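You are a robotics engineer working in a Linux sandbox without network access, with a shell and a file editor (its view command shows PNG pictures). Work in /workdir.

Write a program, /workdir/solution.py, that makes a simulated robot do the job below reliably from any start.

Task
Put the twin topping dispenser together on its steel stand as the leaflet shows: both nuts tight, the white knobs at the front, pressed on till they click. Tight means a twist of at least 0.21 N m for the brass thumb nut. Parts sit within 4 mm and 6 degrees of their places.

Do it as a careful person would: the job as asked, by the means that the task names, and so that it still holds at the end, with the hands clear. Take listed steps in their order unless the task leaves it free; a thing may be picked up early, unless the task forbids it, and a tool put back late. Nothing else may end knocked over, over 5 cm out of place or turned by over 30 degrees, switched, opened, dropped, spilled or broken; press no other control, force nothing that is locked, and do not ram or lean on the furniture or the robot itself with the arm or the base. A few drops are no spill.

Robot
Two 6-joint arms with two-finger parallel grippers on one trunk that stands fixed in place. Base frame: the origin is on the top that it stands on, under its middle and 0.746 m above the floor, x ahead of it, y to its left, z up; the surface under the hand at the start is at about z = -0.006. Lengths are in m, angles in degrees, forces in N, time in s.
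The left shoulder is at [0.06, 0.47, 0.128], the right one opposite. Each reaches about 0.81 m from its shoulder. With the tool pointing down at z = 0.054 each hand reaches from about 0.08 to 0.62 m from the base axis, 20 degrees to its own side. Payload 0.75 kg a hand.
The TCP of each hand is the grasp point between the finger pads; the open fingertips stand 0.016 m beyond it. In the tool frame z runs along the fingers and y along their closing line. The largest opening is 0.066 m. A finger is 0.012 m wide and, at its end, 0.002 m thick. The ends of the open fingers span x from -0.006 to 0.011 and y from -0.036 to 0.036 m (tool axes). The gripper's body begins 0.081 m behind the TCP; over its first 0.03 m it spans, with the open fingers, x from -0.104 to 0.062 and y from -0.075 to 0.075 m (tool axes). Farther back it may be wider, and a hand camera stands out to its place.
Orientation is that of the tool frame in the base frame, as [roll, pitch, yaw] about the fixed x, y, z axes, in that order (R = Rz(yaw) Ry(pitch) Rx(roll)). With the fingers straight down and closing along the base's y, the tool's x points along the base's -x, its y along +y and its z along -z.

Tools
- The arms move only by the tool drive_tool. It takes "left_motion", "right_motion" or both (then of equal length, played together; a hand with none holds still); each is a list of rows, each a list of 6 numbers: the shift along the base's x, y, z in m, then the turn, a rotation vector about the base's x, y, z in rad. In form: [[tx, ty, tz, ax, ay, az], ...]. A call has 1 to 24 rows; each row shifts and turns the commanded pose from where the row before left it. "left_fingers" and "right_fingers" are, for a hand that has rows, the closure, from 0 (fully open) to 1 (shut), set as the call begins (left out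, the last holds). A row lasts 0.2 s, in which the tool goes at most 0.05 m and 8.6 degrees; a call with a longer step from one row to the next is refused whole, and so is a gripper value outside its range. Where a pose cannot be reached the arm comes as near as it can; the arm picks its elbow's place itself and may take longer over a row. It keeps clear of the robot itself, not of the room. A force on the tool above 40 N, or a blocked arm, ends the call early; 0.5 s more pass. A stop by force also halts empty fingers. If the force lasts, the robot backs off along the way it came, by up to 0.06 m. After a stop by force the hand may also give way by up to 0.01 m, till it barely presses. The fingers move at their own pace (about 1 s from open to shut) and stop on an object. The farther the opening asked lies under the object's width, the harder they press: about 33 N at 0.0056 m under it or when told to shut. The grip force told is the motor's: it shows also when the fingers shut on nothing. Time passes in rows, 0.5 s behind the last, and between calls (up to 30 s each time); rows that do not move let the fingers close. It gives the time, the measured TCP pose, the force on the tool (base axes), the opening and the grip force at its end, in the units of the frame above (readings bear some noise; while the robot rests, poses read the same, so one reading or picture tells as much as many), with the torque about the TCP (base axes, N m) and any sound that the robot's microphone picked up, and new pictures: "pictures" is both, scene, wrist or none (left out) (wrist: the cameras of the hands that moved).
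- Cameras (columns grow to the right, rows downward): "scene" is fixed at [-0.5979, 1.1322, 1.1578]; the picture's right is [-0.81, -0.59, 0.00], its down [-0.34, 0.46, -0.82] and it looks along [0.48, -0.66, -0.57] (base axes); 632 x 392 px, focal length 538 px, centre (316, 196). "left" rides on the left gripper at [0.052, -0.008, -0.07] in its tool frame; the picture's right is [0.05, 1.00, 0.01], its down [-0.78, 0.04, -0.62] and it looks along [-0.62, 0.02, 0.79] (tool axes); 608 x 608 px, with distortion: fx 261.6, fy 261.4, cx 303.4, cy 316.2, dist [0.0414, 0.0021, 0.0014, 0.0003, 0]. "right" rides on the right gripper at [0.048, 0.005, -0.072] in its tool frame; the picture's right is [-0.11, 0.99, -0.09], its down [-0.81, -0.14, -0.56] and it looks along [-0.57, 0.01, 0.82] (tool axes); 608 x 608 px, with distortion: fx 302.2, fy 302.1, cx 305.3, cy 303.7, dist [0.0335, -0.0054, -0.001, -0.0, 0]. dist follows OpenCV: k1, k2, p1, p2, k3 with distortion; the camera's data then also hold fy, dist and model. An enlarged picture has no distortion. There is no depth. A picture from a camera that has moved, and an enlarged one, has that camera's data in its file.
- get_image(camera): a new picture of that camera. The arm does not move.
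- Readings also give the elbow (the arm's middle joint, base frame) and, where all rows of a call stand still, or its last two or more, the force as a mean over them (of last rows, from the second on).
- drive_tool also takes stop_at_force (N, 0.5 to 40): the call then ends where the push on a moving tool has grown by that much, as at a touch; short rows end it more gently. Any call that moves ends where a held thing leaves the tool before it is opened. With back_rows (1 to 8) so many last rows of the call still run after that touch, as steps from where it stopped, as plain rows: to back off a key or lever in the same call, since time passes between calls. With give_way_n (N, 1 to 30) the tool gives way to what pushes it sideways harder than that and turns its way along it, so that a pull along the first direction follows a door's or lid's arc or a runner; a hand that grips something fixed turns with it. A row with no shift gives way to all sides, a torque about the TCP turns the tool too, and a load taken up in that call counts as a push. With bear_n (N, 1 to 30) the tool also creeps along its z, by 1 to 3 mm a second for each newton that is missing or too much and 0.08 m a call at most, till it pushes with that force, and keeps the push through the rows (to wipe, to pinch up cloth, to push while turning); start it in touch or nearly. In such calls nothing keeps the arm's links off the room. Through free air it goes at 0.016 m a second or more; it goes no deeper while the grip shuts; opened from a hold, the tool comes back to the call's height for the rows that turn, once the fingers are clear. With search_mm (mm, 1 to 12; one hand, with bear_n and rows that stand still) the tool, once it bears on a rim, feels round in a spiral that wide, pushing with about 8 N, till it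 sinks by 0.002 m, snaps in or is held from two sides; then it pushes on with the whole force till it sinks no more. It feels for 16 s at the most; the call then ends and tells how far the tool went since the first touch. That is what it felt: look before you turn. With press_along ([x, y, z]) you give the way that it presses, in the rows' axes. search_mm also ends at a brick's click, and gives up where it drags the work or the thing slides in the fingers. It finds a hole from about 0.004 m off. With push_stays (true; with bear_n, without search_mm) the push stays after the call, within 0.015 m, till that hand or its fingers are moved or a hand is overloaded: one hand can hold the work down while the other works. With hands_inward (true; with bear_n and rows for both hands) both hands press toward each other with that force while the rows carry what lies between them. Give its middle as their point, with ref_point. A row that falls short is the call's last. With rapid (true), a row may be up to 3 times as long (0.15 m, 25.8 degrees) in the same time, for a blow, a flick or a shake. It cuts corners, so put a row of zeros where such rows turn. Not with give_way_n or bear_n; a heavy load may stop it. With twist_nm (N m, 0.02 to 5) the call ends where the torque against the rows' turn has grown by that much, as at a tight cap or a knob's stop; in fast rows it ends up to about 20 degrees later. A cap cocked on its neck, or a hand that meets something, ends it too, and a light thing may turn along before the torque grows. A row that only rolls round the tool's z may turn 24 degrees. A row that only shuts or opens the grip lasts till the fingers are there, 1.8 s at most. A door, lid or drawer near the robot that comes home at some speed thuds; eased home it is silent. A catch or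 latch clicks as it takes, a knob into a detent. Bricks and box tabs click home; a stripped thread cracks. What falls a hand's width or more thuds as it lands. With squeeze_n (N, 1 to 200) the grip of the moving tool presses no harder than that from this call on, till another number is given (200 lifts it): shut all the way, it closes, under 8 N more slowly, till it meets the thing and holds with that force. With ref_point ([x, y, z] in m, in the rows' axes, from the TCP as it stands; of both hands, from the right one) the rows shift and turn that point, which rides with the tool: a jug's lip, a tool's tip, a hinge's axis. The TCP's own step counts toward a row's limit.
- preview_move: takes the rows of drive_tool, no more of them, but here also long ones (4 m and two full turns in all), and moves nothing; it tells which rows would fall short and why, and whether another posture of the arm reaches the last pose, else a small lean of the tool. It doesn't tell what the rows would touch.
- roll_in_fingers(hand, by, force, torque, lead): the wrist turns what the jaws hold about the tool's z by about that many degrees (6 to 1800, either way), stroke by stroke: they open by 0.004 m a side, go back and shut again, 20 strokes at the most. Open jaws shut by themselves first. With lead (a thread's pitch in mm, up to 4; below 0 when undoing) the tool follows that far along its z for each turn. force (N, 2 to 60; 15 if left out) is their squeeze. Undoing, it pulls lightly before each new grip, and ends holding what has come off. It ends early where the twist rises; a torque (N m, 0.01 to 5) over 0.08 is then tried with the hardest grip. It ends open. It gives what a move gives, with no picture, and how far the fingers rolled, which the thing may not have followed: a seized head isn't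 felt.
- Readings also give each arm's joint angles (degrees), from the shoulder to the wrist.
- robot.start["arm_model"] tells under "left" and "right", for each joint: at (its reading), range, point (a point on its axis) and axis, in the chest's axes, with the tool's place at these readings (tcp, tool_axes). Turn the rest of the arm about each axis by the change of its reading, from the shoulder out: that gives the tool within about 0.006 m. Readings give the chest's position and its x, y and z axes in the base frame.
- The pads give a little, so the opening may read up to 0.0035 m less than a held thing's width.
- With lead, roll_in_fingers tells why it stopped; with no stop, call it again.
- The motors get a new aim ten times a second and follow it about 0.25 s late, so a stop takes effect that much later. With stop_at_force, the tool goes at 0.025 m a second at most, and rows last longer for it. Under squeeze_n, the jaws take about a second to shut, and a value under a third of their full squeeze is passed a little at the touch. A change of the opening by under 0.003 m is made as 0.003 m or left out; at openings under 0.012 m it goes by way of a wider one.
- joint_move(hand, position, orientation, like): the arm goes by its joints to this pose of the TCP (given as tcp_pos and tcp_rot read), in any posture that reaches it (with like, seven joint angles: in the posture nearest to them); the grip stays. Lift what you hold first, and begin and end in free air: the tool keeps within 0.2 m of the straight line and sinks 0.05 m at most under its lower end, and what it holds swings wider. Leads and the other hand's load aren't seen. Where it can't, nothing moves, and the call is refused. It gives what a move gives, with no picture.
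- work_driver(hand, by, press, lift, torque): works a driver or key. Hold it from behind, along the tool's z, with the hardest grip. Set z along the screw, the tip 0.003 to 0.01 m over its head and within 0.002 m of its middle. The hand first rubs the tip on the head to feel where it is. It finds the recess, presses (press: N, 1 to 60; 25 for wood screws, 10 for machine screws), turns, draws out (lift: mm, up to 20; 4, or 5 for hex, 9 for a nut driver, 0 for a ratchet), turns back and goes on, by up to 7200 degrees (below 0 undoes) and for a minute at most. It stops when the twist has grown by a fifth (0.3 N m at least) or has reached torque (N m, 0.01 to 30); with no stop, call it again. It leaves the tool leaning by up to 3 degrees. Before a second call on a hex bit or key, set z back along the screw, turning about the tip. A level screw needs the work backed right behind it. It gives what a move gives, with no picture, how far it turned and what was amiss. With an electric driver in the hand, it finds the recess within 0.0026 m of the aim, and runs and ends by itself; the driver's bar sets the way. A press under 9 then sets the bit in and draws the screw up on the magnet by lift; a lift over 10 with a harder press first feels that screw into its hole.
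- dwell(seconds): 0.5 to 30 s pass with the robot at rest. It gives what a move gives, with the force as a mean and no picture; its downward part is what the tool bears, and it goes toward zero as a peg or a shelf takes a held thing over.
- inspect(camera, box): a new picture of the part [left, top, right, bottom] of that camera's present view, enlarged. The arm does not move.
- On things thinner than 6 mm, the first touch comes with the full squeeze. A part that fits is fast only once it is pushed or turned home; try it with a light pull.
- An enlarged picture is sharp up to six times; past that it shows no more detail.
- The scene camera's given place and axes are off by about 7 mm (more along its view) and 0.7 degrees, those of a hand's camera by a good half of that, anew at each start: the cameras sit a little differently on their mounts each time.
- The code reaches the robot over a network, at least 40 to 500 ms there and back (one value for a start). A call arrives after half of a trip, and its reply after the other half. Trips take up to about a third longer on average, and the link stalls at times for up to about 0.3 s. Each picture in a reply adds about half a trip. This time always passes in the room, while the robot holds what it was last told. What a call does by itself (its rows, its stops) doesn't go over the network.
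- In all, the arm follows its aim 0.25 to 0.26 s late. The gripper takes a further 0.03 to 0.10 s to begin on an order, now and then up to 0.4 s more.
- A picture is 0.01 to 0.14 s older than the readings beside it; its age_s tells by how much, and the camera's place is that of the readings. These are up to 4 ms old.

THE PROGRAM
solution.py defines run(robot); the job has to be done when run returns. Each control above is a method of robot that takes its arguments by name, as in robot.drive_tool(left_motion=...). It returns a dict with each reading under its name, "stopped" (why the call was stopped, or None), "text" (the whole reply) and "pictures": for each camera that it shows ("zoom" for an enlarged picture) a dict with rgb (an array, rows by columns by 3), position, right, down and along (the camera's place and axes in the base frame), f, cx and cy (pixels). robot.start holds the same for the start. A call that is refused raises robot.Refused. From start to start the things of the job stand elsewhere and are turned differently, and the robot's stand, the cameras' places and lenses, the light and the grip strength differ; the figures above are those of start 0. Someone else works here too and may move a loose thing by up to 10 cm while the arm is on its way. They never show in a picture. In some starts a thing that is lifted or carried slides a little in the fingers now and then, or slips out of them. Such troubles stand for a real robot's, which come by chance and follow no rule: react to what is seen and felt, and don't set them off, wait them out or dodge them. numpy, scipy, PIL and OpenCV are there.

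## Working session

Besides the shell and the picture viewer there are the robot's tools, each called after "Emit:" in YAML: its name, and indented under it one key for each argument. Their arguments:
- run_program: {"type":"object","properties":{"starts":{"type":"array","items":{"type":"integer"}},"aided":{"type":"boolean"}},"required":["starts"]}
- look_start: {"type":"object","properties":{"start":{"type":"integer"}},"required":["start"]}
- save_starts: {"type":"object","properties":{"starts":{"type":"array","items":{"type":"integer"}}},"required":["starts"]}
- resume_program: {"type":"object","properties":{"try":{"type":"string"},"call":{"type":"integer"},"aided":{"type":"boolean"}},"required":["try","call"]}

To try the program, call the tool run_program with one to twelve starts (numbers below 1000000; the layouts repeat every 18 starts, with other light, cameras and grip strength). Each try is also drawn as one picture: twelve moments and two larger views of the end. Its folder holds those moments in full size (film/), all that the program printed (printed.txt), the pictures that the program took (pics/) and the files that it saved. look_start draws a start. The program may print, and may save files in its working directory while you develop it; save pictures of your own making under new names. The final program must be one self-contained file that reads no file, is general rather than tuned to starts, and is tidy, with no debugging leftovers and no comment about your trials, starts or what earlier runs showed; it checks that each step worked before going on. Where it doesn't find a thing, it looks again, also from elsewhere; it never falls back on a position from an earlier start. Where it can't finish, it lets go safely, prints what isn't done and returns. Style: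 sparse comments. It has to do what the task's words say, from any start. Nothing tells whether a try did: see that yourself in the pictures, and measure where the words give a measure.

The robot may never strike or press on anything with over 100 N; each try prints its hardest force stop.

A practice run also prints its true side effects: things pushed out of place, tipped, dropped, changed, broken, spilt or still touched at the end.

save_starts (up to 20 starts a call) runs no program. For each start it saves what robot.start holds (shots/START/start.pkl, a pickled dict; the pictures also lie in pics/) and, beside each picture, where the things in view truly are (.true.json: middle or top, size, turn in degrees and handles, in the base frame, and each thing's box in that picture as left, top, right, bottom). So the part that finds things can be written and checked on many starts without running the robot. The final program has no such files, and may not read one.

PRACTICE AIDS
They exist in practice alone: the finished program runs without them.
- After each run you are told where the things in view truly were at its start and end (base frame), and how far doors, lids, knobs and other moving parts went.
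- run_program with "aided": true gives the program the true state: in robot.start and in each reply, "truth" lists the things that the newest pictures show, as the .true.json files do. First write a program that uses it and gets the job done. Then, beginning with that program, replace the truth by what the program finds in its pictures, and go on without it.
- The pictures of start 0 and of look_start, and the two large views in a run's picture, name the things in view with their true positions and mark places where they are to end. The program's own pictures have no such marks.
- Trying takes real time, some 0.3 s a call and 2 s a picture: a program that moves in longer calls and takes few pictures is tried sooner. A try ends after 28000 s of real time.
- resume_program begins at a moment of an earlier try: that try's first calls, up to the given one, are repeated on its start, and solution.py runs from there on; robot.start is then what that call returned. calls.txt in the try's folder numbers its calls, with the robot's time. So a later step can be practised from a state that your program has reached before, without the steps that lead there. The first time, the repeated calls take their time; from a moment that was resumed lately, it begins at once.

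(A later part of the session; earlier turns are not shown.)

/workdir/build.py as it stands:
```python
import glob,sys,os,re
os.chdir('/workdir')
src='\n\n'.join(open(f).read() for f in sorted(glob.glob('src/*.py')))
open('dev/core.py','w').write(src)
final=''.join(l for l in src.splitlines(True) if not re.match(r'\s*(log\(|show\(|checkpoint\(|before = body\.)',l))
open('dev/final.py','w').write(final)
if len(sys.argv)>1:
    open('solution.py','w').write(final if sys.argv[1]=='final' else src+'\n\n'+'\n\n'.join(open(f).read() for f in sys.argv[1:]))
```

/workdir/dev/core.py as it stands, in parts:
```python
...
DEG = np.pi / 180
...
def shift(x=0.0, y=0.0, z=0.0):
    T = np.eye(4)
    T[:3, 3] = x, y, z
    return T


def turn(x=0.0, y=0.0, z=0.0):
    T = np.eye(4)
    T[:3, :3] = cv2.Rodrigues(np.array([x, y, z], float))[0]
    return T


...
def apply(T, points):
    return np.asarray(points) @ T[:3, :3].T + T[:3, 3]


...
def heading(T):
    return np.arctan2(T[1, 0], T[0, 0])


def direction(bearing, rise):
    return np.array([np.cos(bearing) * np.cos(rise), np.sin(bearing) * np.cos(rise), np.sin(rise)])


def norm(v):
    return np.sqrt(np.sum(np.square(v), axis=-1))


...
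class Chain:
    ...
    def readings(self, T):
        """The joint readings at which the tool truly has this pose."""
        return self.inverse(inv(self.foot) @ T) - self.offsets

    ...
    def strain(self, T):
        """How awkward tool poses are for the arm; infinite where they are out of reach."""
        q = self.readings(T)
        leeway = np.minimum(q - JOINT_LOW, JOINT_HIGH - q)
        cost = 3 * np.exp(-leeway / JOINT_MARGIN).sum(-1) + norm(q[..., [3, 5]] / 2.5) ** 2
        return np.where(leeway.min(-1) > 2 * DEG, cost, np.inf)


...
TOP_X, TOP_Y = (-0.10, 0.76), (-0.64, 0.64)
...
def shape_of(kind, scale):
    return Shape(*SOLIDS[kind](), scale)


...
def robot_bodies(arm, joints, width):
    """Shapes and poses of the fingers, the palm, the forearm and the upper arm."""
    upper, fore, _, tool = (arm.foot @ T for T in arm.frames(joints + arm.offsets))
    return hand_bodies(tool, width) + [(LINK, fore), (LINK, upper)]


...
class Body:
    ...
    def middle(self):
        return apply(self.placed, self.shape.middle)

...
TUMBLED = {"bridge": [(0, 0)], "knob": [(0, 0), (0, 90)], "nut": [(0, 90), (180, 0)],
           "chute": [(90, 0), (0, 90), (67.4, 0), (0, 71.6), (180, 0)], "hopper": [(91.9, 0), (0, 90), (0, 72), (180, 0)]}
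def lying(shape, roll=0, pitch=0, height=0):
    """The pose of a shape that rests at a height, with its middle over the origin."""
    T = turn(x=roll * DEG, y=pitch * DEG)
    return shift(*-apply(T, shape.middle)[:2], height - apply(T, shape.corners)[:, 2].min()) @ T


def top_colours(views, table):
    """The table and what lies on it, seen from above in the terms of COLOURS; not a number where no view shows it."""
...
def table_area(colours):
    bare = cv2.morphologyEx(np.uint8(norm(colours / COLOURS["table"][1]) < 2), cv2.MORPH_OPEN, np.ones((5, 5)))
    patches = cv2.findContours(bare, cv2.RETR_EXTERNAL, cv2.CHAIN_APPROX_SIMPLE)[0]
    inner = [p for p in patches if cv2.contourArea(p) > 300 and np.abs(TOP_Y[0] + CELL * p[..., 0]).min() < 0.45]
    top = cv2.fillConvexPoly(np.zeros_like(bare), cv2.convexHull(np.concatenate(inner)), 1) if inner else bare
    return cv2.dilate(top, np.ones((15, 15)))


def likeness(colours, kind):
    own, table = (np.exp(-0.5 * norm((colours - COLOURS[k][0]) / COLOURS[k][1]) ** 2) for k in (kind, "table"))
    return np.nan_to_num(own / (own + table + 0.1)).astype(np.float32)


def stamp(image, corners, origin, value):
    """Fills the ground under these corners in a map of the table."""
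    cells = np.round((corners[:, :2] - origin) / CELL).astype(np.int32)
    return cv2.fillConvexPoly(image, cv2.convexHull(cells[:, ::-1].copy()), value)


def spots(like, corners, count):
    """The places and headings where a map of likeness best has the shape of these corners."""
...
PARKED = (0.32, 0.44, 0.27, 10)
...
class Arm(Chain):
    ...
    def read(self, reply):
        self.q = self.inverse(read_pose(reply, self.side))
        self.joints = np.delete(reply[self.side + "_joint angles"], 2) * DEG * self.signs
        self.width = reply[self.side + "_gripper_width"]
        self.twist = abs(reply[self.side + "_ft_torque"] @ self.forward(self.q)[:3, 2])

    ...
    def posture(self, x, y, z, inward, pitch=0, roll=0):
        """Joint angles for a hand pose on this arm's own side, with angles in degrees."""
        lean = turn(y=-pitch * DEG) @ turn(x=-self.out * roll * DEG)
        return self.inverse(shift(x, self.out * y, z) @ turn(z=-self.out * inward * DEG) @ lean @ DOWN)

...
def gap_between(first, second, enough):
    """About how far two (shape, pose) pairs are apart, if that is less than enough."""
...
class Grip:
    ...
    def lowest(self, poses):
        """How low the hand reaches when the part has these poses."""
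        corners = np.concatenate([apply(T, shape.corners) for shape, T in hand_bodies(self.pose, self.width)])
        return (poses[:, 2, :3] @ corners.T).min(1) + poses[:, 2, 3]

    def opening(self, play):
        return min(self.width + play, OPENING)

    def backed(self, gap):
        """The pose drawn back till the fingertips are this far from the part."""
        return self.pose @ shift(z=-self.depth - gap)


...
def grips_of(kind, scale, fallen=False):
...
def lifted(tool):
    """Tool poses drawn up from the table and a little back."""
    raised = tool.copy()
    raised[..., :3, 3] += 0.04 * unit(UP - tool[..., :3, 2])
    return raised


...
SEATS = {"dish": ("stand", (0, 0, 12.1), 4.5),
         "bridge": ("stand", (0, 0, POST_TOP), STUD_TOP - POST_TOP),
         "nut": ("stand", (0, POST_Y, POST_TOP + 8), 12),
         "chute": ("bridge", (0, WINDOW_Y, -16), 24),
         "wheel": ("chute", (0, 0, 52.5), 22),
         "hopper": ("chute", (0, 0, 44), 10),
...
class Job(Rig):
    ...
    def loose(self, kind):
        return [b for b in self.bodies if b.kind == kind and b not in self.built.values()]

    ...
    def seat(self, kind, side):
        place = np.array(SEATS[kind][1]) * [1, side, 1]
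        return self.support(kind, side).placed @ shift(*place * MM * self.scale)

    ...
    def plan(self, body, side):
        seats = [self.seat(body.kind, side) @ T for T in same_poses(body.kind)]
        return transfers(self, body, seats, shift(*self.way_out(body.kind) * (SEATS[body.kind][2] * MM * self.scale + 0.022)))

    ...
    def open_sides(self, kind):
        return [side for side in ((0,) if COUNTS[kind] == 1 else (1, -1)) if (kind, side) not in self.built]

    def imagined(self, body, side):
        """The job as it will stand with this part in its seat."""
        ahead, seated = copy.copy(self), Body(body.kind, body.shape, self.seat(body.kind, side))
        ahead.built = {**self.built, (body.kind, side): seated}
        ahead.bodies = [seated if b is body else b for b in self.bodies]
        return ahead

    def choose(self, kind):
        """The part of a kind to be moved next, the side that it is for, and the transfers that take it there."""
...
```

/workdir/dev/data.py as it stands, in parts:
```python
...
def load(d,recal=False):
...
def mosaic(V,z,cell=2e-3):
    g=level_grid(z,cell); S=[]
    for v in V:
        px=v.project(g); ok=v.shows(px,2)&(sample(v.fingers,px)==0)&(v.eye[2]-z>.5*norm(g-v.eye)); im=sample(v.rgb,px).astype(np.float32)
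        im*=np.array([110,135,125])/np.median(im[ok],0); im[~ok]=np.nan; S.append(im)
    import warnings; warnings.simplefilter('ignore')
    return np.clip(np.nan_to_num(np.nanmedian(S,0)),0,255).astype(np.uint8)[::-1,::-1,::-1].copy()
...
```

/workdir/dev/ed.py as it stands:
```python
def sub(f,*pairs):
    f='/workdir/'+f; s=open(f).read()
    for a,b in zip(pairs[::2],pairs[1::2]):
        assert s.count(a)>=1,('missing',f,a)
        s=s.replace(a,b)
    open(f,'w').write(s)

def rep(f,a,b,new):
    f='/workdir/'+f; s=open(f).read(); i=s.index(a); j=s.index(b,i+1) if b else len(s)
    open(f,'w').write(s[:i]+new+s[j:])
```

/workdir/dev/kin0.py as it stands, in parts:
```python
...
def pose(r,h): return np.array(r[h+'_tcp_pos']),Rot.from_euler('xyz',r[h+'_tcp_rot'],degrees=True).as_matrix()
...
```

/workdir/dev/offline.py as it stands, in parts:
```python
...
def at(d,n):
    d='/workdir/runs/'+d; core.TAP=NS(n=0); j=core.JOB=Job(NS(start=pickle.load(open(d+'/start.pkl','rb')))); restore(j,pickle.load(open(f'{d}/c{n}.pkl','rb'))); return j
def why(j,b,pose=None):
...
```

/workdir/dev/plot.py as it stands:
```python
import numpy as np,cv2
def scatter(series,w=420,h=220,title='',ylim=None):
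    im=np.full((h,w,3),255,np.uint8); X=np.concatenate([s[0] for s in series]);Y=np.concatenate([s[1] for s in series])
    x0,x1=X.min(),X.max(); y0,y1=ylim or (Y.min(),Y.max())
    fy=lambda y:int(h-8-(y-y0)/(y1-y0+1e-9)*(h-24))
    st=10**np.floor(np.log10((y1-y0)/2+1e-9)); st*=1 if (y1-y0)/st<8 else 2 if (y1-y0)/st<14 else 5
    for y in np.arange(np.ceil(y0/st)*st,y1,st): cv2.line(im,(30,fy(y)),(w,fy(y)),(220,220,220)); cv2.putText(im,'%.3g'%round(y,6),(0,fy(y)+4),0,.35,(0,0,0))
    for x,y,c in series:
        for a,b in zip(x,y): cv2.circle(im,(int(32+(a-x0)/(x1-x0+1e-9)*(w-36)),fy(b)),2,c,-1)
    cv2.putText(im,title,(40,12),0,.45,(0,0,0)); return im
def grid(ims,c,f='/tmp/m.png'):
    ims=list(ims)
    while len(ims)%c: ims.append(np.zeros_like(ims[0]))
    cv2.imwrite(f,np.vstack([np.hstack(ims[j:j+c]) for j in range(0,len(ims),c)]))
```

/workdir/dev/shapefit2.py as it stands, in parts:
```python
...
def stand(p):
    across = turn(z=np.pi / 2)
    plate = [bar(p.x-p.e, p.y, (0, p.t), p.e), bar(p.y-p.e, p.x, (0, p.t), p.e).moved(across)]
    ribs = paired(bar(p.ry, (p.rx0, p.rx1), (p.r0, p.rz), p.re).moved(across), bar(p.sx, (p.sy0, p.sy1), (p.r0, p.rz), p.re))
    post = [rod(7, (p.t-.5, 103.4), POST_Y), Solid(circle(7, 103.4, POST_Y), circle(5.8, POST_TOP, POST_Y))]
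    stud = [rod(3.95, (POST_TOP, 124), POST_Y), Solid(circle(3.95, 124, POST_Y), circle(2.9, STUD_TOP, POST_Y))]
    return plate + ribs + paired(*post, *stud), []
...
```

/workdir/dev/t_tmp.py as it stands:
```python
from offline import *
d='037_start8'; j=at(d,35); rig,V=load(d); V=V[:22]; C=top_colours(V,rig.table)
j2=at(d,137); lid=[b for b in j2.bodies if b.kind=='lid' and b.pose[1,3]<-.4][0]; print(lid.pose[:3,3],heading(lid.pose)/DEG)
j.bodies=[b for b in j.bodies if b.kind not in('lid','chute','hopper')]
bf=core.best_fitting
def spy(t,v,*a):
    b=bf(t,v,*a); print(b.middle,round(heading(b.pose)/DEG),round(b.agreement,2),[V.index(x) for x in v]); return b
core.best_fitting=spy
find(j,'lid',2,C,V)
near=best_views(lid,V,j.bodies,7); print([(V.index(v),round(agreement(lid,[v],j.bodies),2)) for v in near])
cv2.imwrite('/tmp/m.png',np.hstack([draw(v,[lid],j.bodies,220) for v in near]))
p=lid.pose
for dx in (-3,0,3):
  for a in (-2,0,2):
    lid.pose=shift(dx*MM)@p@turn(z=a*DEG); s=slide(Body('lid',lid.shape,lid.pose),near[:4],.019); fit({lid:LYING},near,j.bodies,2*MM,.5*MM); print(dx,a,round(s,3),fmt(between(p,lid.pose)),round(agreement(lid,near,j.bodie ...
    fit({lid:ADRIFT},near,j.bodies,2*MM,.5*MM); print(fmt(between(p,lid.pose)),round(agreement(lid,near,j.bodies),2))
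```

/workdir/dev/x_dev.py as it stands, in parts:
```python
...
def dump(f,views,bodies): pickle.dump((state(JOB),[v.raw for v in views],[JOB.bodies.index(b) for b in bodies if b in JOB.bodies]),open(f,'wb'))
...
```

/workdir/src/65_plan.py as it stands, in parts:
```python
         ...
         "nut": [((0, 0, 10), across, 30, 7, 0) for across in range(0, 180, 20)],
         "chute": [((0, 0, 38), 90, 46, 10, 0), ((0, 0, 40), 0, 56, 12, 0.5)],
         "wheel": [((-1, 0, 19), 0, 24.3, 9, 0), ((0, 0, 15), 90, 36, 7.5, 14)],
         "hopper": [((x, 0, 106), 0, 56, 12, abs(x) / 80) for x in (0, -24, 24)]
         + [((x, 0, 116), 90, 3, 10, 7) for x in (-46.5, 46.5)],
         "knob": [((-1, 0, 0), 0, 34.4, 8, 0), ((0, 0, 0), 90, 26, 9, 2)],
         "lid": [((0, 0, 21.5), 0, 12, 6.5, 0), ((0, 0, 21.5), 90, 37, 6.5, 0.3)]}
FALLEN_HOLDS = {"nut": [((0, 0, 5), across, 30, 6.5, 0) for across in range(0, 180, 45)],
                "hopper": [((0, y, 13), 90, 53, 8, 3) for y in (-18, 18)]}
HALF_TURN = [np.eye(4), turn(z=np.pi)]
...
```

View /workdir/runs/069_start116/film.png

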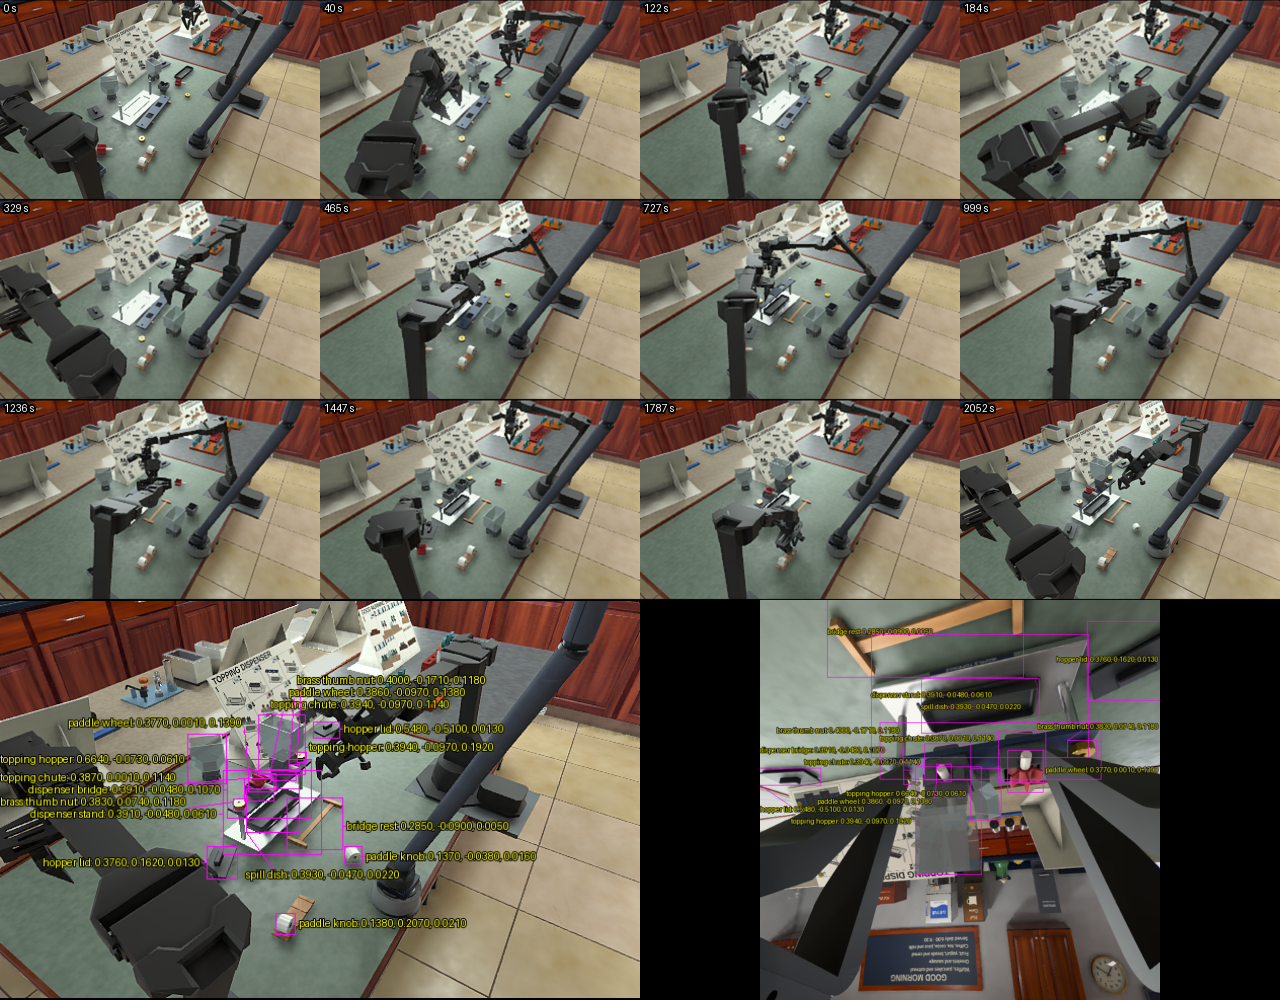

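```bash
cd /workdir; grep -v "refit\|trim" runs/069_start116/log.txt | head -24 | cut -c1-420; cat dev/offline.py; ls runs/069_start116/c*.pkl | tr '\n' ' '
```

```text
37 agreeing 4292
37 0.982 -0.000951 [('stand', 0.65), ('bridge', 0.61), ('leaflet', 0.5), ('dish', 0.48), ('wheel', 0.63), ('wheel', 0.62), ('nut', 0.65), ('nut', 0.63), ('knob', 0.62), ('knob', 0.55), ('lid', 0.53), ('chute', 0.58), ('chute', 0.58), ('hopper', 0.59), ('hopper', 0.55)]
37 checkpoint 145 s cpu 46 MB 483
37 checkpoint 145 s cpu 46 MB 483
52 rated lid [(0.33, '[378.2 -238.5 12.8]', 1.0), (0.25, '[545.8 -455.8 12.9]', 1.0), (0.19, '[30.7 17.2 12.9]', 1.0), (0.19, '[511.8 -363.5 12.8]', 1.0)]
52 search 4 []
66 rated lid [(0.3, '[390.3 -217.1 13.0]', 1.0), (0.3, '[350.2 -220.1 12.9]', 1.0), (0.28, '[393.9 -221.0 12.6]', 1.0), (0.26, '[352.2 -324.1 12.8]', 1.0)]
66 search 4 []
78 rated lid [(0.35, '[374.5 -237.3 13.3]', 1.0), (0.28, '[416.4 -214.6 13.3]', 1.0), (0.26, '[366.2 -226.7 12.8]', 1.0), (0.18, '[450.4 -232.1 13.1]', 1.0)]
78 search 4 []
94 rated lid [(0.58, '[376.4 58.0 12.4]', 1.0), (0.15, '[266.9 365.8 12.5]', 1.0), (0.11, '[286.1 361.2 12.1]', 1.0)]
94 search 4 [(array([ 0.38,  0.06, -0.  ]), array([-0.,  0.,  1.]), 0.5777166641814787)]
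94 == room lid hopper right [140.0 -20.0 -1.0]
99 look [-1.5 -3.3 -0.1 | -0.0 -0.0 1.8] 0.0947
99 FAILED a hopper has been moved
99 checkpoint 319 s cpu 81 MB 483
112 stand [-0.1 0.1 -0.2 | 0.1 0.1 0.0] 0.563 0.551
112 checkpoint 339 s cpu 83 MB 483
124 rated hopper [(0.5, '[667.2 -74.6 60.0]', 1.0), (0.21, '[528.5 -209.7 43.0]', 0.31), (0.2, '[361.9 89.9 60.4]', -1.0), (0.19, '[542.5 -303.9 60.4]', -1.0)]
124 search 4 [(array([ 0.67, -0.07, -0.  ]), array([-0.,  0.,  1.]), 0.502225100193625)]
124 == room hopper hopper right [140.0 -20.0 -1.0]
127 look [-0.2 -0.1 0.4 | 0.0 0.0 0.0] 0.732
131 width 0.0543 0.055 [0.6 -0.5 -0.0 | -0.0 -0.3 -0.1]
133 held [-0.1 -0.1 -0.2 | 0.2 -0.0 -0.0] 0.709
import sys; sys.path.insert(0,'/workdir/dev')
from data import *; import core
exec(open('/workdir/dev/x_dev.py').read(),core.__dict__); from core import *
def job_of(d):
    rig,V=load(d); st=pickle.load(open(f'/workdir/runs/{d}/log.pkl','rb'))[0]; core.TAP=NS(n=0); j=core.JOB=Job(NS(start=st)); j.table=rig.table
    for a,b in zip(j.arms,rig.arms): a.set_errors(b.errors); a.q=a.posture(*PARKED)
    j.scale,F=pickle.load(open(f'/workdir/runs/{d}/found.pkl','rb')); j.bodies=[Body(k,shape_of(k,j.scale),p) for k,p in F]; j.stand=j.built['stand',0]=j.bodies[0]
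    return j
def shot(d,n):
    d='/workdir/runs/'+d; s,raw,ids=pickle.load(open(glob.glob(f'{d}/v{n:03d}*.pkl')[0],'rb')); core.TAP=NS(n=0); j=core.JOB=Job(NS(start=pickle.load(open(d+'/start.pkl','rb')))); restore(j,s); A={a.side:a for a in j.arms}
    return j,[View(p,A[h],j.arms,r) for p,h,r in raw],[j.bodies[i] for i in ids]
def overlay(job,v,bodies,k=2,crop=(0,1,0,1),gamma=.55):
    im=(255*(v.rgb[...,::-1]/255.)**gamma).astype(np.uint8); im=cv2.resize(im,None,fx=k,fy=k,interpolation=cv2.INTER_CUBIC)
    for j,b in enumerate(bodies):
        for p in Outline(v,b,job.bodies,gap=5).pixels: cv2.circle(im,tuple((((p+.5)*k-.5)*16).astype(int)),12,(0,255,255) if j else (255,0,255),-1,cv2.LINE_AA,4)
    h=im.shape[0]; return im[::-1,::-1][int(h*crop[0]):int(h*crop[1]),int(h*crop[2]):int(h*crop[3])]
def at(d,n):
    d='/workdir/runs/'+d; core.TAP=NS(n=0); j=core.JOB=Job(NS(start=pickle.load(open(d+'/start.pkl','rb')))); restore(j,pickle.load(open(f'{d}/c{n}.pkl','rb'))); return j
def why(j,b,pose=None):
    pose=b.placed if pose is None else pose
    for a in j.arms:
        for g in grips_of(b.kind,j.scale):
            T=pose@g.pose; s=[float(a.strain(x)) for x in (T,shift(z=.05)@T,pose@g.backed(.03))]
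            if s[0]<np.inf:
                q=a.readings(T); R=robot_bodies(a,q,g.opening(.012))
                G=sorted((round(gap_between(r,(o.shape,o.placed),.02)*1e3),i,o.kind) for i,r in enumerate(R[:4]) for o in j.bodies if o is not b)
                print(a.side,round(np.arccos(-T[2,2])/DEG),round(g.width*1e3),np.round(s,1),(q/DEG).round(),[x for x in G if x[0]<20][:3],a.kept_out(q,g.opening(.012)))
runs/069_start116/c1005.pkl runs/069_start116/c1018.pkl runs/069_start116/c1031.pkl runs/069_start116/c1044.pkl runs/069_start116/c1057.pkl runs/069_start116/c112.pkl runs/069_start116/c218.pkl runs/069_start116/c231.pkl runs/069_start116/c244.pkl runs/069_start116/c312.pkl runs/069_start116/c37.pkl runs/069_start116/c467.pkl runs/069_start116/c629.pkl runs/069_start116/c677.pkl runs/069_start116/c716.pkl runs/069_start116/c751.pkl runs/069_start116/c795.pkl runs/069_start116/c890.pkl runs/069_start116/c924.pkl runs/069_start116/c940.pkl runs/069_start116/c953.pkl runs/069_start116/c966.pkl runs/069_start116/c979.pkl runs/069_start116/c99.pkl runs/069_start116/c992.pkl 
```

```bash
cd /workdir && python3 - <<'EOF'
import cv2,numpy as np
b=cv2.imread('runs/069_start116/v094_search.jpg'); b=cv2.resize(b,None,fx=.7,fy=.7,interpolation=cv2.INTER_AREA)
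cv2.imwrite('/tmp/m.png',b)
EOF
```

```text
(no output)
```

View /tmp/m.png

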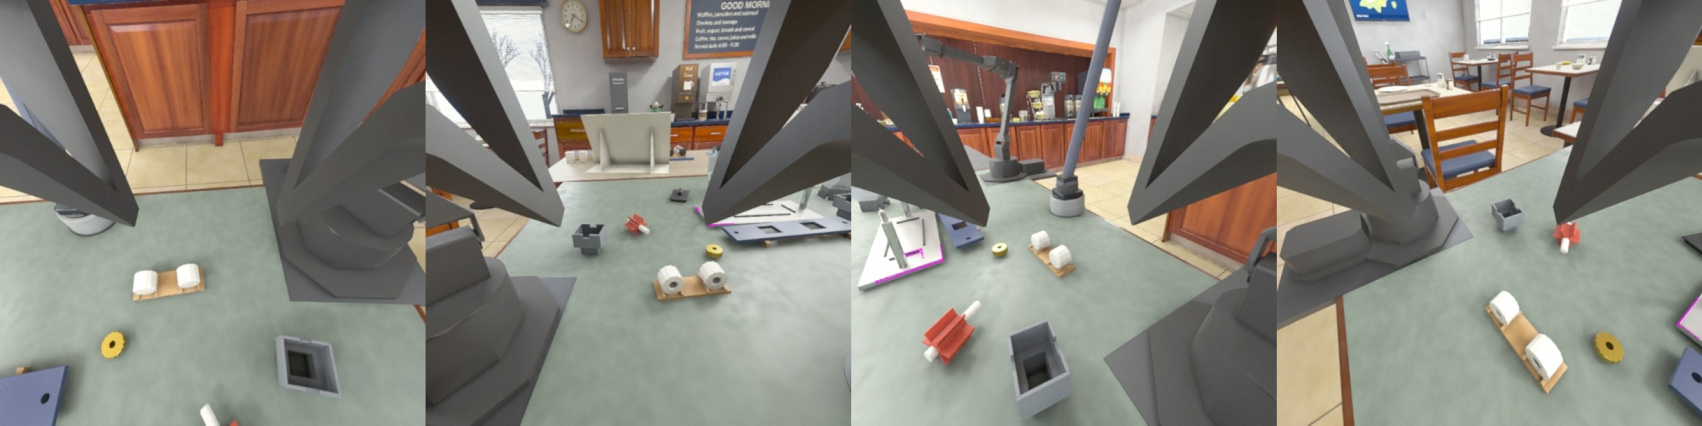

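```bash
cd /workdir/dev && cat data.py t_find.py; cat > /tmp/t.py <<'EOF'
from offline import *
j=at('069_start116',218)
b=[b for b in j.loose('hopper') if b.pose[0,3]>.6][0]
print(b.pose[:3,3],heading(b.pose)/DEG,[ (norm((b.pose[:3,3]-a.shoulder)[:2]), np.degrees(np.arctan2(*(b.pose[:3,3]-a.shoulder)[1::-1]))) for a in j.arms])
why(j,b)
print('fallen grips')
for a in j.arms:
    for g in grips_of(b.kind,j.scale,True):
        T=b.pose@g.pose; s=[float(a.strain(x)) for x in (T,lifted(T),b.pose@g.backed(.03))]
        if s[0]<np.inf:
            q=a.readings(T); R=robot_bodies(a,q,g.opening(.012))
            G=sorted((round(gap_between(r,(o.shape,o.placed),.02)*1e3),i,o.kind) for i,r in enumerate(R[:4]) for o in j.bodies if o is not b)
            print(a.side,round(np.arccos(-T[2,2])/DEG),round(g.width*1e3),np.round(s,1),(q/DEG).round(),[x for x in G if x[0]<20][:3],g.lowest(b.pose[None]))
EOF
PYTHONPATH=. python3 /tmp/t.py
```

```text
from core import *; import pickle,time,glob,json,os,sys
from plot import grid
from types import SimpleNamespace as NS
np.set_printoptions(suppress=True,linewidth=200,precision=2)
def truth(i):
    T={}
    for f in glob.glob(f'/workdir/shots/{i%18}/pics/*true.json'):
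        for t in json.load(open(f))['things']:
            if 'centre' in t: T[t['name'],tuple(t['centre'])]=t
    return list(T.values())
def load(d,recal=False):
    d='/workdir/runs/'+d; st,log=pickle.load(open(d+'/log.pkl','rb')); rig=Rig(NS(start=st)); A={a.side:a for a in rig.arms}
    V=[View(l[1],A[l[0]],rig.arms,l[2]) for l in log]
    if recal or not os.path.exists(d+'/cal.pkl'):
        z,n=calibrate(V[:22],rig.arms); pickle.dump((z,n,[a.errors for a in rig.arms]),open(d+'/cal.pkl','wb'))
    rig.table,rig.agree,E=pickle.load(open(d+'/cal.pkl','rb'))
    for a,e in zip(rig.arms,E): a.set_errors(e)
    for v in V: v.place()
    rig.log=log; rig.truth=truth(int(d.split('start')[-1]))
    return rig,V
def mosaic(V,z,cell=2e-3):
    g=level_grid(z,cell); S=[]
    for v in V:
        px=v.project(g); ok=v.shows(px,2)&(sample(v.fingers,px)==0)&(v.eye[2]-z>.5*norm(g-v.eye)); im=sample(v.rgb,px).astype(np.float32)
        im*=np.array([110,135,125])/np.median(im[ok],0); im[~ok]=np.nan; S.append(im)
    import warnings; warnings.simplefilter('ignore')
    return np.clip(np.nan_to_num(np.nanmedian(S,0)),0,255).astype(np.uint8)[::-1,::-1,::-1].copy()
def draw(v,bodies,others=(),size=400,rot=True,crop=True):
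    im=(255*(v.rgb[...,::-1]/255.)**.7).astype(np.uint8); P=[Outline(v,b,others,gap=2.5).pixels for b in bodies]; px=P[0] if crop==1 else np.concatenate(P)
    if crop and len(px): c=(px.min(0)+px.max(0))/2; r=np.ptp(px,axis=0).max()*.6+8
    else: c=v.size/2; r=v.size[0]/2
    k=size/(2*r)*(-1 if rot else 1); im=cv2.warpAffine(im,np.array([[k,0,size/2-k*c[0]],[0,k,size/2-k*c[1]]]),(size,size),flags=cv2.INTER_CUBIC)
    for j,px in enumerate(P):
        for p in (px-c)*k+size/2: cv2.circle(im,tuple((p*16).astype(int)),8,(0,255,255) if j else (255,0,255),-1,cv2.LINE_AA,4)
    return im
def true_bodies(rig):
    s=round([t for t in rig.truth if t['name']=='dispenser bridge'][0]['size'][0]/.28,3); B=[]
    for t in rig.truth:
        k=t['name'].split()[-1]
        if k not in SOLIDS: continue
        pose=shift(.0035)@shift(*t['centre'][:2],{'bridge':11.3,'wheel':20,'knob':22}.get(k,0)*s*MM+rig.table)@turn(z=(t['yaw']+90)*DEG)
        if k=='wheel': pose=pose@shift(.01*s)
        B.append(Body(k,shape_of(k,s),pose))
    return s,B
NOM={'dispenser bridge':(280,56,8),'spill dish':(170,56,20),'topping hopper':(63,96,125),'hopper lid':(58,98,28),'topping chute':(56,46,54),'dispenser stand':(280,120,125),'paddle wheel':(45,0,72),'brass thumb nut':(30,30,16),'paddle knob':(0,0,26)}
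def true_scale(i):
    S=np.arange(.9,1.1,.0001); c=0
    for t in truth(i):
        for n,x in zip(NOM.get(t['name'],()),t.get('size',())):
            if n: c=c+(abs(S*n-x*1e3)>.5)
    S=S[c==c.min()]; return round(S.mean(),4),round(np.ptp(S)/2,4),c.min()
from offline import *
cv2.setNumThreads(1)
for d in sys.argv[1:]:
    j=at(d,35); old=j.bodies; rig,V=load(d); V=V[:22]; C=top_colours(V,rig.table); j.bodies=[]; out=''; t0=time.time()
    for k,n in {'stand':1,**COUNTS}.items():
        f=find(j,k,n,C,V,tumbled=k=='nut' or 'T' in os.environ); j.bodies+=f; out+=f' {k}'+' MISSING'*(len(f)<n)
        for b in f:
            e=min([apart(b.pose,t.pose)[0] for t in old if t.kind==k] or [0]); out+=f'{b.agreement:.2f}'[1:]+('!!' if e>.004 else '')
        if k=='bridge': j.bodies+=[b for b in old if b.kind=='leaflet']
    print(d,round(time.time()-t0),out)Traceback (most recent call last):
  File "/tmp/t.py", line 1, in <module>
    from offline import *
  File "/workdir/dev/offline.py", line 2, in <module>
    from data import *; import core
    ^^^^^^^^^^^^^^^^^^
  File "/workdir/dev/data.py", line 1, in <module>
    from core import *; import pickle,time,glob,json,os,sys
    ^^^^^^^^^^^^^^^^^^
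  File "/workdir/dev/core.py", line 8, in <module>
    import cv2
ModuleNotFoundError: No module named 'cv2'
```

```bash
cd /workdir/dev && sed -i "s/z,n=calibrate(V\[:22\],rig.arms)/z=calibrate(V[:22],rig.arms); n=0/" data.py && cp /tmp/t.py t_tmp.py && python3 t_tmp.py
```

```text
[ 0.67 -0.07 -0.  ] 52.16279171666829 [(0.8157124043495975, -41.88713835328606), (0.7246347325025804, 33.067212469021946)]
right 50 55 [2.2 inf 0.4] [ 27.  55.  37.  30.  44. -32.] [(-12, 2, 'leaflet'), (0, 1, 'leaflet')] False
right 60 55 [1.2 1.1 0.8] [ 26.  50.  52.  52.  30. -55.] [(-1, 2, 'leaflet'), (1, 1, 'leaflet')] False
right 70 55 [1.6 1.3 1.4] [ 26.  49.  61.  89.  25. -91.] [(-1, 2, 'leaflet'), (2, 1, 'leaflet')] False
right 70 55 [1.6 1.6 1. ] [26. 49. 62. 90. 25. 87.] [(-1, 2, 'leaflet'), (2, 0, 'leaflet')] False
right 60 55 [1.7 1.9 1.1] [ 26.  50.  54.  54.  29. 124.] [(-1, 2, 'leaflet'), (1, 0, 'leaflet')] False
right 50 55 [3.  inf 1.2] [ 27.  54.  39.  31.  43. 146.] [(-12, 2, 'leaflet'), (0, 0, 'leaflet')] False
right 50 55 [0.8 1.1 0.4] [ 26.  48.  51.  35.  39. -39.] [(0, 1, 'leaflet'), (1, 2, 'leaflet')] False
right 60 55 [1.  0.8 0.8] [ 25.  45.  62.  60.  28. -64.] [(-1, 1, 'leaflet'), (0, 2, 'leaflet')] False
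right 70 55 [1.5 1.3 1.4] [  25.   45.   70.   97.   26. -101.] [(-1, 1, 'leaflet'), (0, 2, 'leaflet')] False
right 70 55 [1.3 1.3 1. ] [24. 45. 70. 99. 26. 77.] [(-1, 0, 'leaflet'), (0, 2, 'leaflet')] False
right 60 55 [1.4 1.4 1.1] [ 25.  45.  63.  62.  27. 114.] [(-1, 0, 'leaflet'), (0, 2, 'leaflet')] False
right 50 55 [1.7 2.1 1.2] [ 26.  47.  53.  36.  38. 140.] [(0, 0, 'leaflet'), (1, 2, 'leaflet')] False
right 40 55 [4.  inf 1.8] [ 27.  55.  34.  22.  56. 154.] [(-1, 0, 'leaflet'), (-1, 2, 'leaflet')] False
right 60 55 [2.4 inf 0.7] [ 27.  57.  39.  43.  34. -44.] [(-9, 2, 'leaflet'), (16, 1, 'leaflet')] False
right 70 55 [2.  1.7 1.3] [ 27.  55.  50.  77.  25. -78.] [(-1, 2, 'leaflet'), (19, 1, 'leaflet')] False
right 70 55 [2.2 2.1 1. ] [ 27.  55.  51.  79.  25. 100.] [(-1, 2, 'leaflet'), (18, 0, 'leaflet')] False
right 60 55 [2.9 3.9 1.1] [ 27.  57.  40.  45.  33. 134.] [(-9, 2, 'leaflet'), (17, 0, 'leaflet')] False
fallen grips
right 60 55 [1.2 0.8 0.8] [ 26.  50.  52.  52.  30. -55.] [(-1, 2, 'leaflet'), (1, 1, 'leaflet')] [0.09]
right 75 55 [1.8 1.6 1.6] [  25.   50.   64.  107.   27. -108.] [(-1, 2, 'leaflet'), (1, 1, 'leaflet')] [0.06]
right 90 55 [2.4 2.1 2.2] [  25.   54.   67.  138.   40. -139.] [(-13, 2, 'leaflet'), (1, 1, 'leaflet')] [0.04]
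right 105 55 [3.9 2.9 3.2] [  25.   61.   62.  151.   55. -149.] [(-1, 2, 'leaflet'), (7, 1, 'leaflet'), (17, 3, 'leaflet')] [0.01]
right 105 55 [2.9 1.8 1.6] [ 25.  62.  61. 152.  55.  31.] [(-19, 2, 'leaflet'), (3, 0, 'leaflet'), (14, 3, 'leaflet')] [-0.04]
right 90 55 [1.6 1.2 1.1] [ 25.  54.  66. 139.  40.  41.] [(-21, 2, 'leaflet'), (-1, 0, 'leaflet')] [-0.01]
right 75 55 [1.5 1.2 1. ] [ 25.  50.  64. 108.  27.  70.] [(-1, 2, 'leaflet'), (1, 0, 'leaflet')] [0.03]
right 60 55 [1.7 1.4 1.1] [ 26.  50.  54.  54.  29. 124.] [(-1, 2, 'leaflet'), (1, 0, 'leaflet')] [0.06]
right 45 55 [1.3 1.  0.4] [ 27.  51.  43.  27.  47. -31.] [(0, 1, 'leaflet'), (0, 2, 'leaflet')] [0.09]
right 60 55 [1.  0.8 0.8] [ 25.  45.  62.  60.  28. -64.] [(-1, 1, 'leaflet'), (0, 2, 'leaflet')] [0.09]
right 75 55 [1.7 1.6 1.6] [  24.   45.   72.  113.   29. -117.] [(-1, 1, 'leaflet'), (-1, 2, 'leaflet')] [0.06]
right 90 55 [2.3 2.1 2.2] [  24.   50.   75.  140.   44. -142.] [(-1, 1, 'leaflet'), (-1, 2, 'leaflet')] [0.04]
right 105 55 [3.3 2.8 3.1] [  24.   58.   71.  152.   60. -151.] [(-1, 1, 'leaflet'), (0, 2, 'leaflet')] [0.01]
right 105 55 [2.2 1.6 1.6] [ 24.  58.  70. 152.  60.  29.] [(-1, 0, 'leaflet'), (0, 2, 'leaflet')] [-0.04]
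right 90 55 [1.4 1.2 1.1] [ 24.  50.  74. 140.  44.  38.] [(-1, 0, 'leaflet'), (-1, 2, 'leaflet')] [-0.01]
right 75 55 [1.3 1.1 1. ] [ 24.  46.  72. 114.  29.  62.] [(-1, 0, 'leaflet'), (-1, 2, 'leaflet')] [0.03]
right 60 55 [1.4 1.2 1.1] [ 25.  45.  63.  62.  27. 114.] [(-1, 0, 'leaflet'), (0, 2, 'leaflet')] [0.06]
right 45 55 [2.3 2.  1.4] [ 27.  50.  45.  28.  46. 148.] [(-12, 0, 'leaflet'), (0, 2, 'leaflet')] [0.09]
right 60 55 [2.4 1.2 0.7] [ 27.  57.  39.  43.  34. -44.] [(-9, 2, 'leaflet'), (16, 1, 'leaflet')] [0.09]
right 75 55 [2.2 1.7 1.6] [ 26.  55.  54.  97.  25. -97.] [(-1, 2, 'leaflet'), (16, 1, 'leaflet')] [0.06]
right 90 55 [2.9 2.2 2.2] [  26.   58.   57.  135.   36. -134.] [(-4, 2, 'leaflet'), (17, 1, 'leaflet')] [0.04]
right 90 55 [2.2 1.4 1.1] [ 26.  59.  57. 136.  36.  45.] [(-12, 2, 'leaflet'), (16, 0, 'leaflet')] [-0.01]
right 75 55 [2.  1.5 1. ] [26. 55. 54. 98. 25. 81.] [(-1, 2, 'leaflet'), (16, 0, 'leaflet')] [0.03]
right 60 55 [2.9 1.9 1.1] [ 27.  57.  40.  45.  33. 134.] [(-9, 2, 'leaflet'), (17, 0, 'leaflet')] [0.06]
```

```bash
cd /workdir/dev && cat > t_moved.py <<'EOF'
from offline import *
cv2.setNumThreads(1)
L={}
for f in sorted(glob.glob('/workdir/runs/0[3-9]*_start*/c3[57].pkl')):
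    d=f.split('/')[-2]; s=pickle.load(open(f,'rb'))
    if len(s['bodies'])==16 and 'kr' in s: L[int(d.split('start')[1])%18]=(d,int(f[-6:-4]))
def staged(j):
    """(job at that part's turn, body, side)"""
    for a in j.arms: a.q=a.posture(*PARKED)
    for kind in SEATS:
        while j.open_sides(kind):
            b,side,chain=j.choose(kind); yield j,b,side,bool(chain); j=j.imagined(b,side)
def cases(i,n):
    rng=np.random.default_rng(i)
    for j,b,side,ok in staged(at(*L[i])):
        old=b.pose; k=0
        if not ok or b.kind in('knob','bridge'): continue
        for _ in range(40):
            b.pose=shift(*direction(rng.uniform(0,7),0)*rng.uniform(.06,.1))@old@turn(z=rng.uniform(-.2,.2))
            P=apply(b.pose,b.shape.corners)
            if P[:,0].min()<-.05 or P[:,0].max()>.74 or abs(P[:,1]).max()>.62: continue
            if min(gap_between((b.shape,b.pose),x,.02) for x in [(o.shape,o.placed) for o in j.bodies if o is not b]+j.fixtures+j.rests)<.01: continue
            yield j,b,side; k+=1
            if k==n: break
        b.pose=old
if __name__=='__main__':
    bad=[]; N=0
    for i in sorted(L)[int(sys.argv[1])::2]:
        for j,b,side in cases(i,5):
            N+=1
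            if not j.plan(b,side)[0]:
                k=copy.copy(j); k.bodies=[o for o in j.bodies if o is b or o in j.built.values() or o.kind=='leaflet']
                alone=bool(k.plan(b,side)[0])
                print(i,b.kind,(b.pose[:2,3]*1e3).round(),round(heading(b.pose)/DEG),'needs room' if alone else 'STUCK',flush=True)
                if not alone: bad.append((i,b.kind,side,b.pose))
    print(N,len(bad)); pickle.dump(bad,open(f'/tmp/bad{sys.argv[1]}.pkl','wb'))
EOF
(time timeout 560 python3 t_moved.py 0 > /tmp/m0.txt 2>&1 &  timeout 560 python3 t_moved.py 1 > /tmp/m1.txt 2>&1; wait) 2>&1 | grep real; cat /tmp/m0.txt /tmp/m1.txt; for d in ../runs/06[79]_*; do grep -B2 -A8 "has been moved" $d/log.txt | grep "==\|moved\|search" | cut -c1-110; done | head -40
```

```text
real	1m44.295s
0 hopper [611. -59.] 91 STUCK
6 chute [472.  41.] 70 needs room
6 chute [598.  26.] 53 needs room
6 chute [571.  54.] 74 needs room
6 chute [599.  17.] 70 needs room
6 chute [573. 180.] 136 needs room
11 hopper [635. 112.] 68 STUCK
13 nut [ 450. -209.] 7 needs room
13 nut [ 453. -218.] 6 needs room
488 2
3 chute [601.  53.] 147 needs room
3 chute [509. -52.] 135 STUCK
3 chute [581.  38.] 134 needs room
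7 chute [ 616. -117.] 39 STUCK
14 hopper [652.  38.] 99 STUCK
14 hopper [647.   6.] 99 STUCK
16 chute [443. -11.] 79 STUCK
16 lid [ 557. -127.] 6 STUCK
16 lid [552. -40.] 0 STUCK
434 7
305 == nut -1 right 1 lean 30 0.0322 [85.0, 22.0, 109.0, 1.0, 79.0, -1.0]
311 FAILED a nut has been moved
341 search 4 [(array([ 0.27, -0.23, -0.01]), array([ 0., -0.,  1.]), 0.5855938517641892)]
341 == nut -1 right 0 lean 0 0.0322 [43.0, 15.0, 89.0, -1.0, 77.0, -7.0]
1311 == hopper 1 right 0 lean 60 0.0555 [85.0, 33.0, 61.0, -62.0, 77.0, -94.0]
1316 FAILED a hopper has been moved
442 == chute -1 right 0 lean 30 0.0495 [46.0, 22.0, 80.0, 27.0, 54.0, 126.0]
448 FAILED a chute has been moved
482 search 4 [(array([ 0.25, -0.23, -0.  ]), array([-0.,  0.,  1.]), 0.5210293210960814)]
482 == chute -1 right 0 lean 20 0.0495 [49.0, 28.0, 69.0, 17.0, 66.0, -44.0]
888 == knob -1 left 0 lean 40 0.0347 [-74.0, 21.0, 85.0, 43.0, 62.0, -86.0]
891 FAILED a knob has been moved
37 == dish 0 right 0 lean 20 0.0534 [53.0, 46.0, 59.0, 18.0, 62.0, -47.0]
42 FAILED a dish has been moved
75 search 4 [(array([ 0.44, -0.39, -0.01]), array([-0., -0.,  1.]), 0.4999830499456879)]
75 == dish 0 right 0 lean 20 0.0534 [53.0, 46.0, 59.0, 18.0, 62.0, -47.0]
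763 == hopper -1 right 0 lean 20 0.0557 [57.0, 14.0, 72.0, -16.0, 83.0, 62.0]
769 FAILED a hopper has been moved
799 search 4 [(array([ 0.23, -0.31, -0.01]), array([ 0., -0.,  1.]), 0.5433617093677274)]
799 == hopper -1 right 0 lean 20 0.0557 [57.0, 14.0, 72.0, -16.0, 83.0, 62.0]
94 == room lid hopper right [140.0 -20.0 -1.0]
99 FAILED a hopper has been moved
124 search 4 [(array([ 0.67, -0.07, -0.  ]), array([-0.,  0.,  1.]), 0.502225100193625)]
124 == room hopper hopper right [140.0 -20.0 -1.0]
```

```bash
cd /workdir && cat > /tmp/e.py <<'EOF'
exec(open('/workdir/dev/ed.py').read())
sub('src/65_plan.py','''"chute": [((0, 0, 38), 90, 46, 10, 0), ((0, 0, 40), 0, 56, 12, 0.5)],''',
'''"chute": [((0, 0, 38), 90, 46, 10, 0), ((0, 0, 40), 0, 56, 12, 0.5)] + [((0, y, 47), 0, 3, 8, 9) for y in (-26.5, 26.5)],''',
'''         + [((x, 0, 116), 90, 3, 10, 7) for x in (-46.5, 46.5)],''',
'''         + [((x, 0, 116), 90, 3, 10, 7) for x in (-46.5, 46.5)]
         + [((x, y, 117), 0, 3, 10, 9 + abs(x) / 10) for x in (0, -20, 20) for y in (-26.5, 26.5)],''',
'''                "hopper": [((0, y, 13), 90, 53, 8, 3) for y in (-18, 18)]}''',
'''                "chute": [((0, 0, 10), 90, 30, 8, 3), ((0, 0, 10), 0, 36, 8, 3)],
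                "hopper": [((0, y, 13), 90, 53, 8, 3) for y in (-18, 18)]}''')
EOF
python3 /tmp/e.py; python3 build.py; cd dev; cat > t_bad.py <<'EOF'
from t_moved import *
bad=sum((pickle.load(open(f,'rb')) for f in sorted(glob.glob('/tmp/bad?.pkl'))),[])
j=at('069_start116',890); b=j.loose('hopper')[0]; t=time.time(); print('116',[(a.side,round(g.width*1e3)) for a,g,p in j.plan(b,1)[0]],time.time()-t)
for i in sorted({x[0] for x in bad}):
    for j,b,side,ok in staged(at(*L[i])):
        old=b.pose
        for _,k,s,p in [x for x in bad if x[:3]==(i,b.kind,side)]:
            b.pose=p; kk=copy.copy(j); kk.bodies=[o for o in j.bodies if o is b or o in j.built.values() or o.kind=='leaflet']
            print(i,k,(p[:2,3]*1e3).round(),round(heading(p)/DEG),'stand',(j.stand.pose[:2,3]*1e3).round(),[(a.side,round(g.width*1e3)) for a,g,p in kk.plan(b,side)[0]])
        b.pose=old
EOF
python3 t_bad.py; cat > t_dropped.py <<'EOF'
from t_moved import *
def cases(i,n):
    rng=np.random.default_rng(i)
    for j,b,side,ok in staged(at(*L[i])):
        old=b.pose; k=0; seat=j.seat(b.kind,side); ways=[(0,0)]+TUMBLED.get(b.kind,[])
        for _ in range(60):
            u=rng.uniform(); p=(old*(1-u)+seat*u)[:2,3]+rng.normal(0,.03 if b.kind in('dish','bridge','lid') else .08,2)
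            b.pose=shift(*p,j.table)@turn(z=rng.uniform(0,7))@lying(b.shape,*ways[int(rng.uniform()*len(ways))])
            P=apply(b.pose,b.shape.corners)
            if P[:,0].min()<-.05 or P[:,0].max()>.74 or abs(P[:,1]).max()>.62: continue
            if min(gap_between((b.shape,b.pose),x,.02) for x in [(o.shape,o.placed) for o in j.bodies if o is not b]+j.fixtures)<.002: continue
            yield j,b,side; k+=1
            if k==n: break
        b.pose=old
if __name__=='__main__':
    bad=[]; N=0
    for i in sorted(L)[int(sys.argv[1])::2]:
        for j,b,side in cases(i,3):
            N+=1
            if not j.plan(b,side)[0]:
                k=copy.copy(j); k.bodies=[o for o in j.bodies if o is b or o in j.built.values() or o.kind=='leaflet']
                alone=bool(k.plan(b,side)[0])
                near=min((round(1e3*gap_between((b.shape,b.pose),x,.2)),n) for n,x in [(o.kind,(o.shape,o.placed)) for o in k.bodies if o is not b]+list(zip(('pole','foot','foot'),j.fixtures)))
                print(i,b.kind,(b.middle[:2]*1e3).round(),b.pose[2,:3].round(1),near,'needs room' if alone else 'STUCK',flush=True)
                if not alone: bad.append((i,b.kind,side,b.pose))
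    print(N,len(bad)); pickle.dump(bad,open(f'/tmp/dbad{sys.argv[1]}.pkl','wb'))
EOF
(time timeout 500 python3 t_dropped.py 0 > /tmp/m0.txt 2>&1 &  timeout 500 python3 t_dropped.py 1 > /tmp/m1.txt 2>&1; wait) 2>&1 | grep real; cat /tmp/m0.txt /tmp/m1.txt | grep -v "needs room"; cat /tmp/m?.txt | grep -c "needs room"
```

```text
116 [] 0.2087538242340088
0 hopper [611. -59.] 91 stand [364. -48.] []
3 chute [509. -52.] 135 stand [387.  24.] []
7 chute [ 616. -117.] 39 stand [360. -57.] []
11 hopper [635. 112.] 68 stand [360.  87.] []
14 hopper [652.  38.] 99 stand [368.  14.] []
14 hopper [647.   6.] 99 stand [368.  14.] []
16 chute [443. -11.] 79 stand [338. -24.] [('right', 3)]
16 lid [ 557. -127.] 6 stand [338. -24.] []
16 lid [552. -40.] 0 stand [338. -24.] []
real	3m4.665s
6 chute [476. -48.] [-1.  0.  0.] (5, 'stand') STUCK
6 chute [472. -38.] [-0.9  0.   0.3] (6, 'stand') STUCK
9 hopper [412. -26.] [-1.  0.  0.] (4, 'stand') STUCK
11 hopper [581.  52.] [-1.  0.  0.] (28, 'leaflet') STUCK
13 chute [441.  92.] [0. 1. 0.] (4, 'stand') STUCK
15 bridge [248.   9.] [0. 0. 1.] (22, 'stand') STUCK
15 bridge [252.  23.] [0. 0. 1.] (17, 'stand') STUCK
15 bridge [188.  75.] [0. 0. 1.] (56, 'stand') STUCK
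15 hopper [502.  11.] [-1.  0.  0.] (9, 'stand') STUCK
17 lid [502.  50.] [0. 0. 1.] (24, 'stand') STUCK
17 lid [549.  61.] [0. 0. 1.] (55, 'stand') STUCK
375 11
1 lid [541.  90.] [0. 0. 1.] (62, 'stand') STUCK
3 bridge [281.  82.] [0. 0. 1.] (5, 'stand') STUCK
3 wheel [507.  64.] [0. 0. 1.] (17, 'stand') STUCK
3 hopper [565.  24.] [0. 0. 1.] (54, 'stand') STUCK
10 bridge [162.  -3.] [0. 0. 1.] (27, 'pole') STUCK
10 bridge [205.   5.] [0. 0. 1.] (36, 'stand') STUCK
10 bridge [218. -15.] [0. 0. 1.] (23, 'stand') STUCK
10 nut [461. 116.] [-1.  0.  0.] (7, 'stand') STUCK
12 chute [494.   9.] [-0.9  0.   0.3] (28, 'stand') STUCK
14 hopper [498.  44.] [-1.   0.   0.3] (11, 'stand') STUCK
14 hopper [607. 107.] [ 0.  1. -0.] (102, 'stand') STUCK
16 chute [455.  15.] [-1.  0.  0.] (16, 'stand') STUCK
16 hopper [591.  74.] [ 0.  1. -0.] (110, 'stand') STUCK
16 lid [474. -53.] [0. 0. 1.] (27, 'stand') STUCK
332 14
13
```

```bash
cd /workdir/dev && cat > t_tmp.py <<'EOF'
from offline import *
d='069_start116'; j=at(d,37); rig,V=load(d); V=V[:22]; C=top_colours(V,rig.table)
like=likeness(C,'lid'); area=table_area(C); like2=like*area
for taken,pose in j.fixtures+[(b.shape,b.placed) for b in j.bodies]:
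    c=apply(pose,taken.corners)
    if c[:,2].min()<j.table+.045: stamp(like2,c[c[:,2]<j.table+.045],(TOP_X[0],TOP_Y[0]),0.3)
g=lambda a:cv2.cvtColor(np.uint8(np.clip(a,0,1)*255)[::-1,::-1].copy(),cv2.COLOR_GRAY2BGR)
cv2.imwrite('/tmp/m.png',np.hstack([mosaic(V,rig.table+.018),g(like2+.1*area)]))
shape=shape_of('lid',j.scale); like2[like2==np.float32(.3)]=0
print([(p.round(2),round(h/DEG)) for p,h in spots(like2,shape.corners,12)])
EOF
python3 t_tmp.py
```

```text
0 agreeing 4292
[(array([ 0.54, -0.51]), 75), (array([ 0.56, -0.48]), 30), (array([ 0.54, -0.55]), 75), (array([ 0.56, -0.34]), -90), (array([ 0.52, -0.48]), -45), (array([ 0.66, -0.03]), 15), (array([ 0.67, -0.14]), 0), (array([ 0.58, -0.51]), -75), (array([ 0.62, -0.14]), 15), (array([ 0.62, -0.05]), 75), (array([ 0.71, -0.03]), 0), (array([ 0.64, -0.08]), -45)]
```

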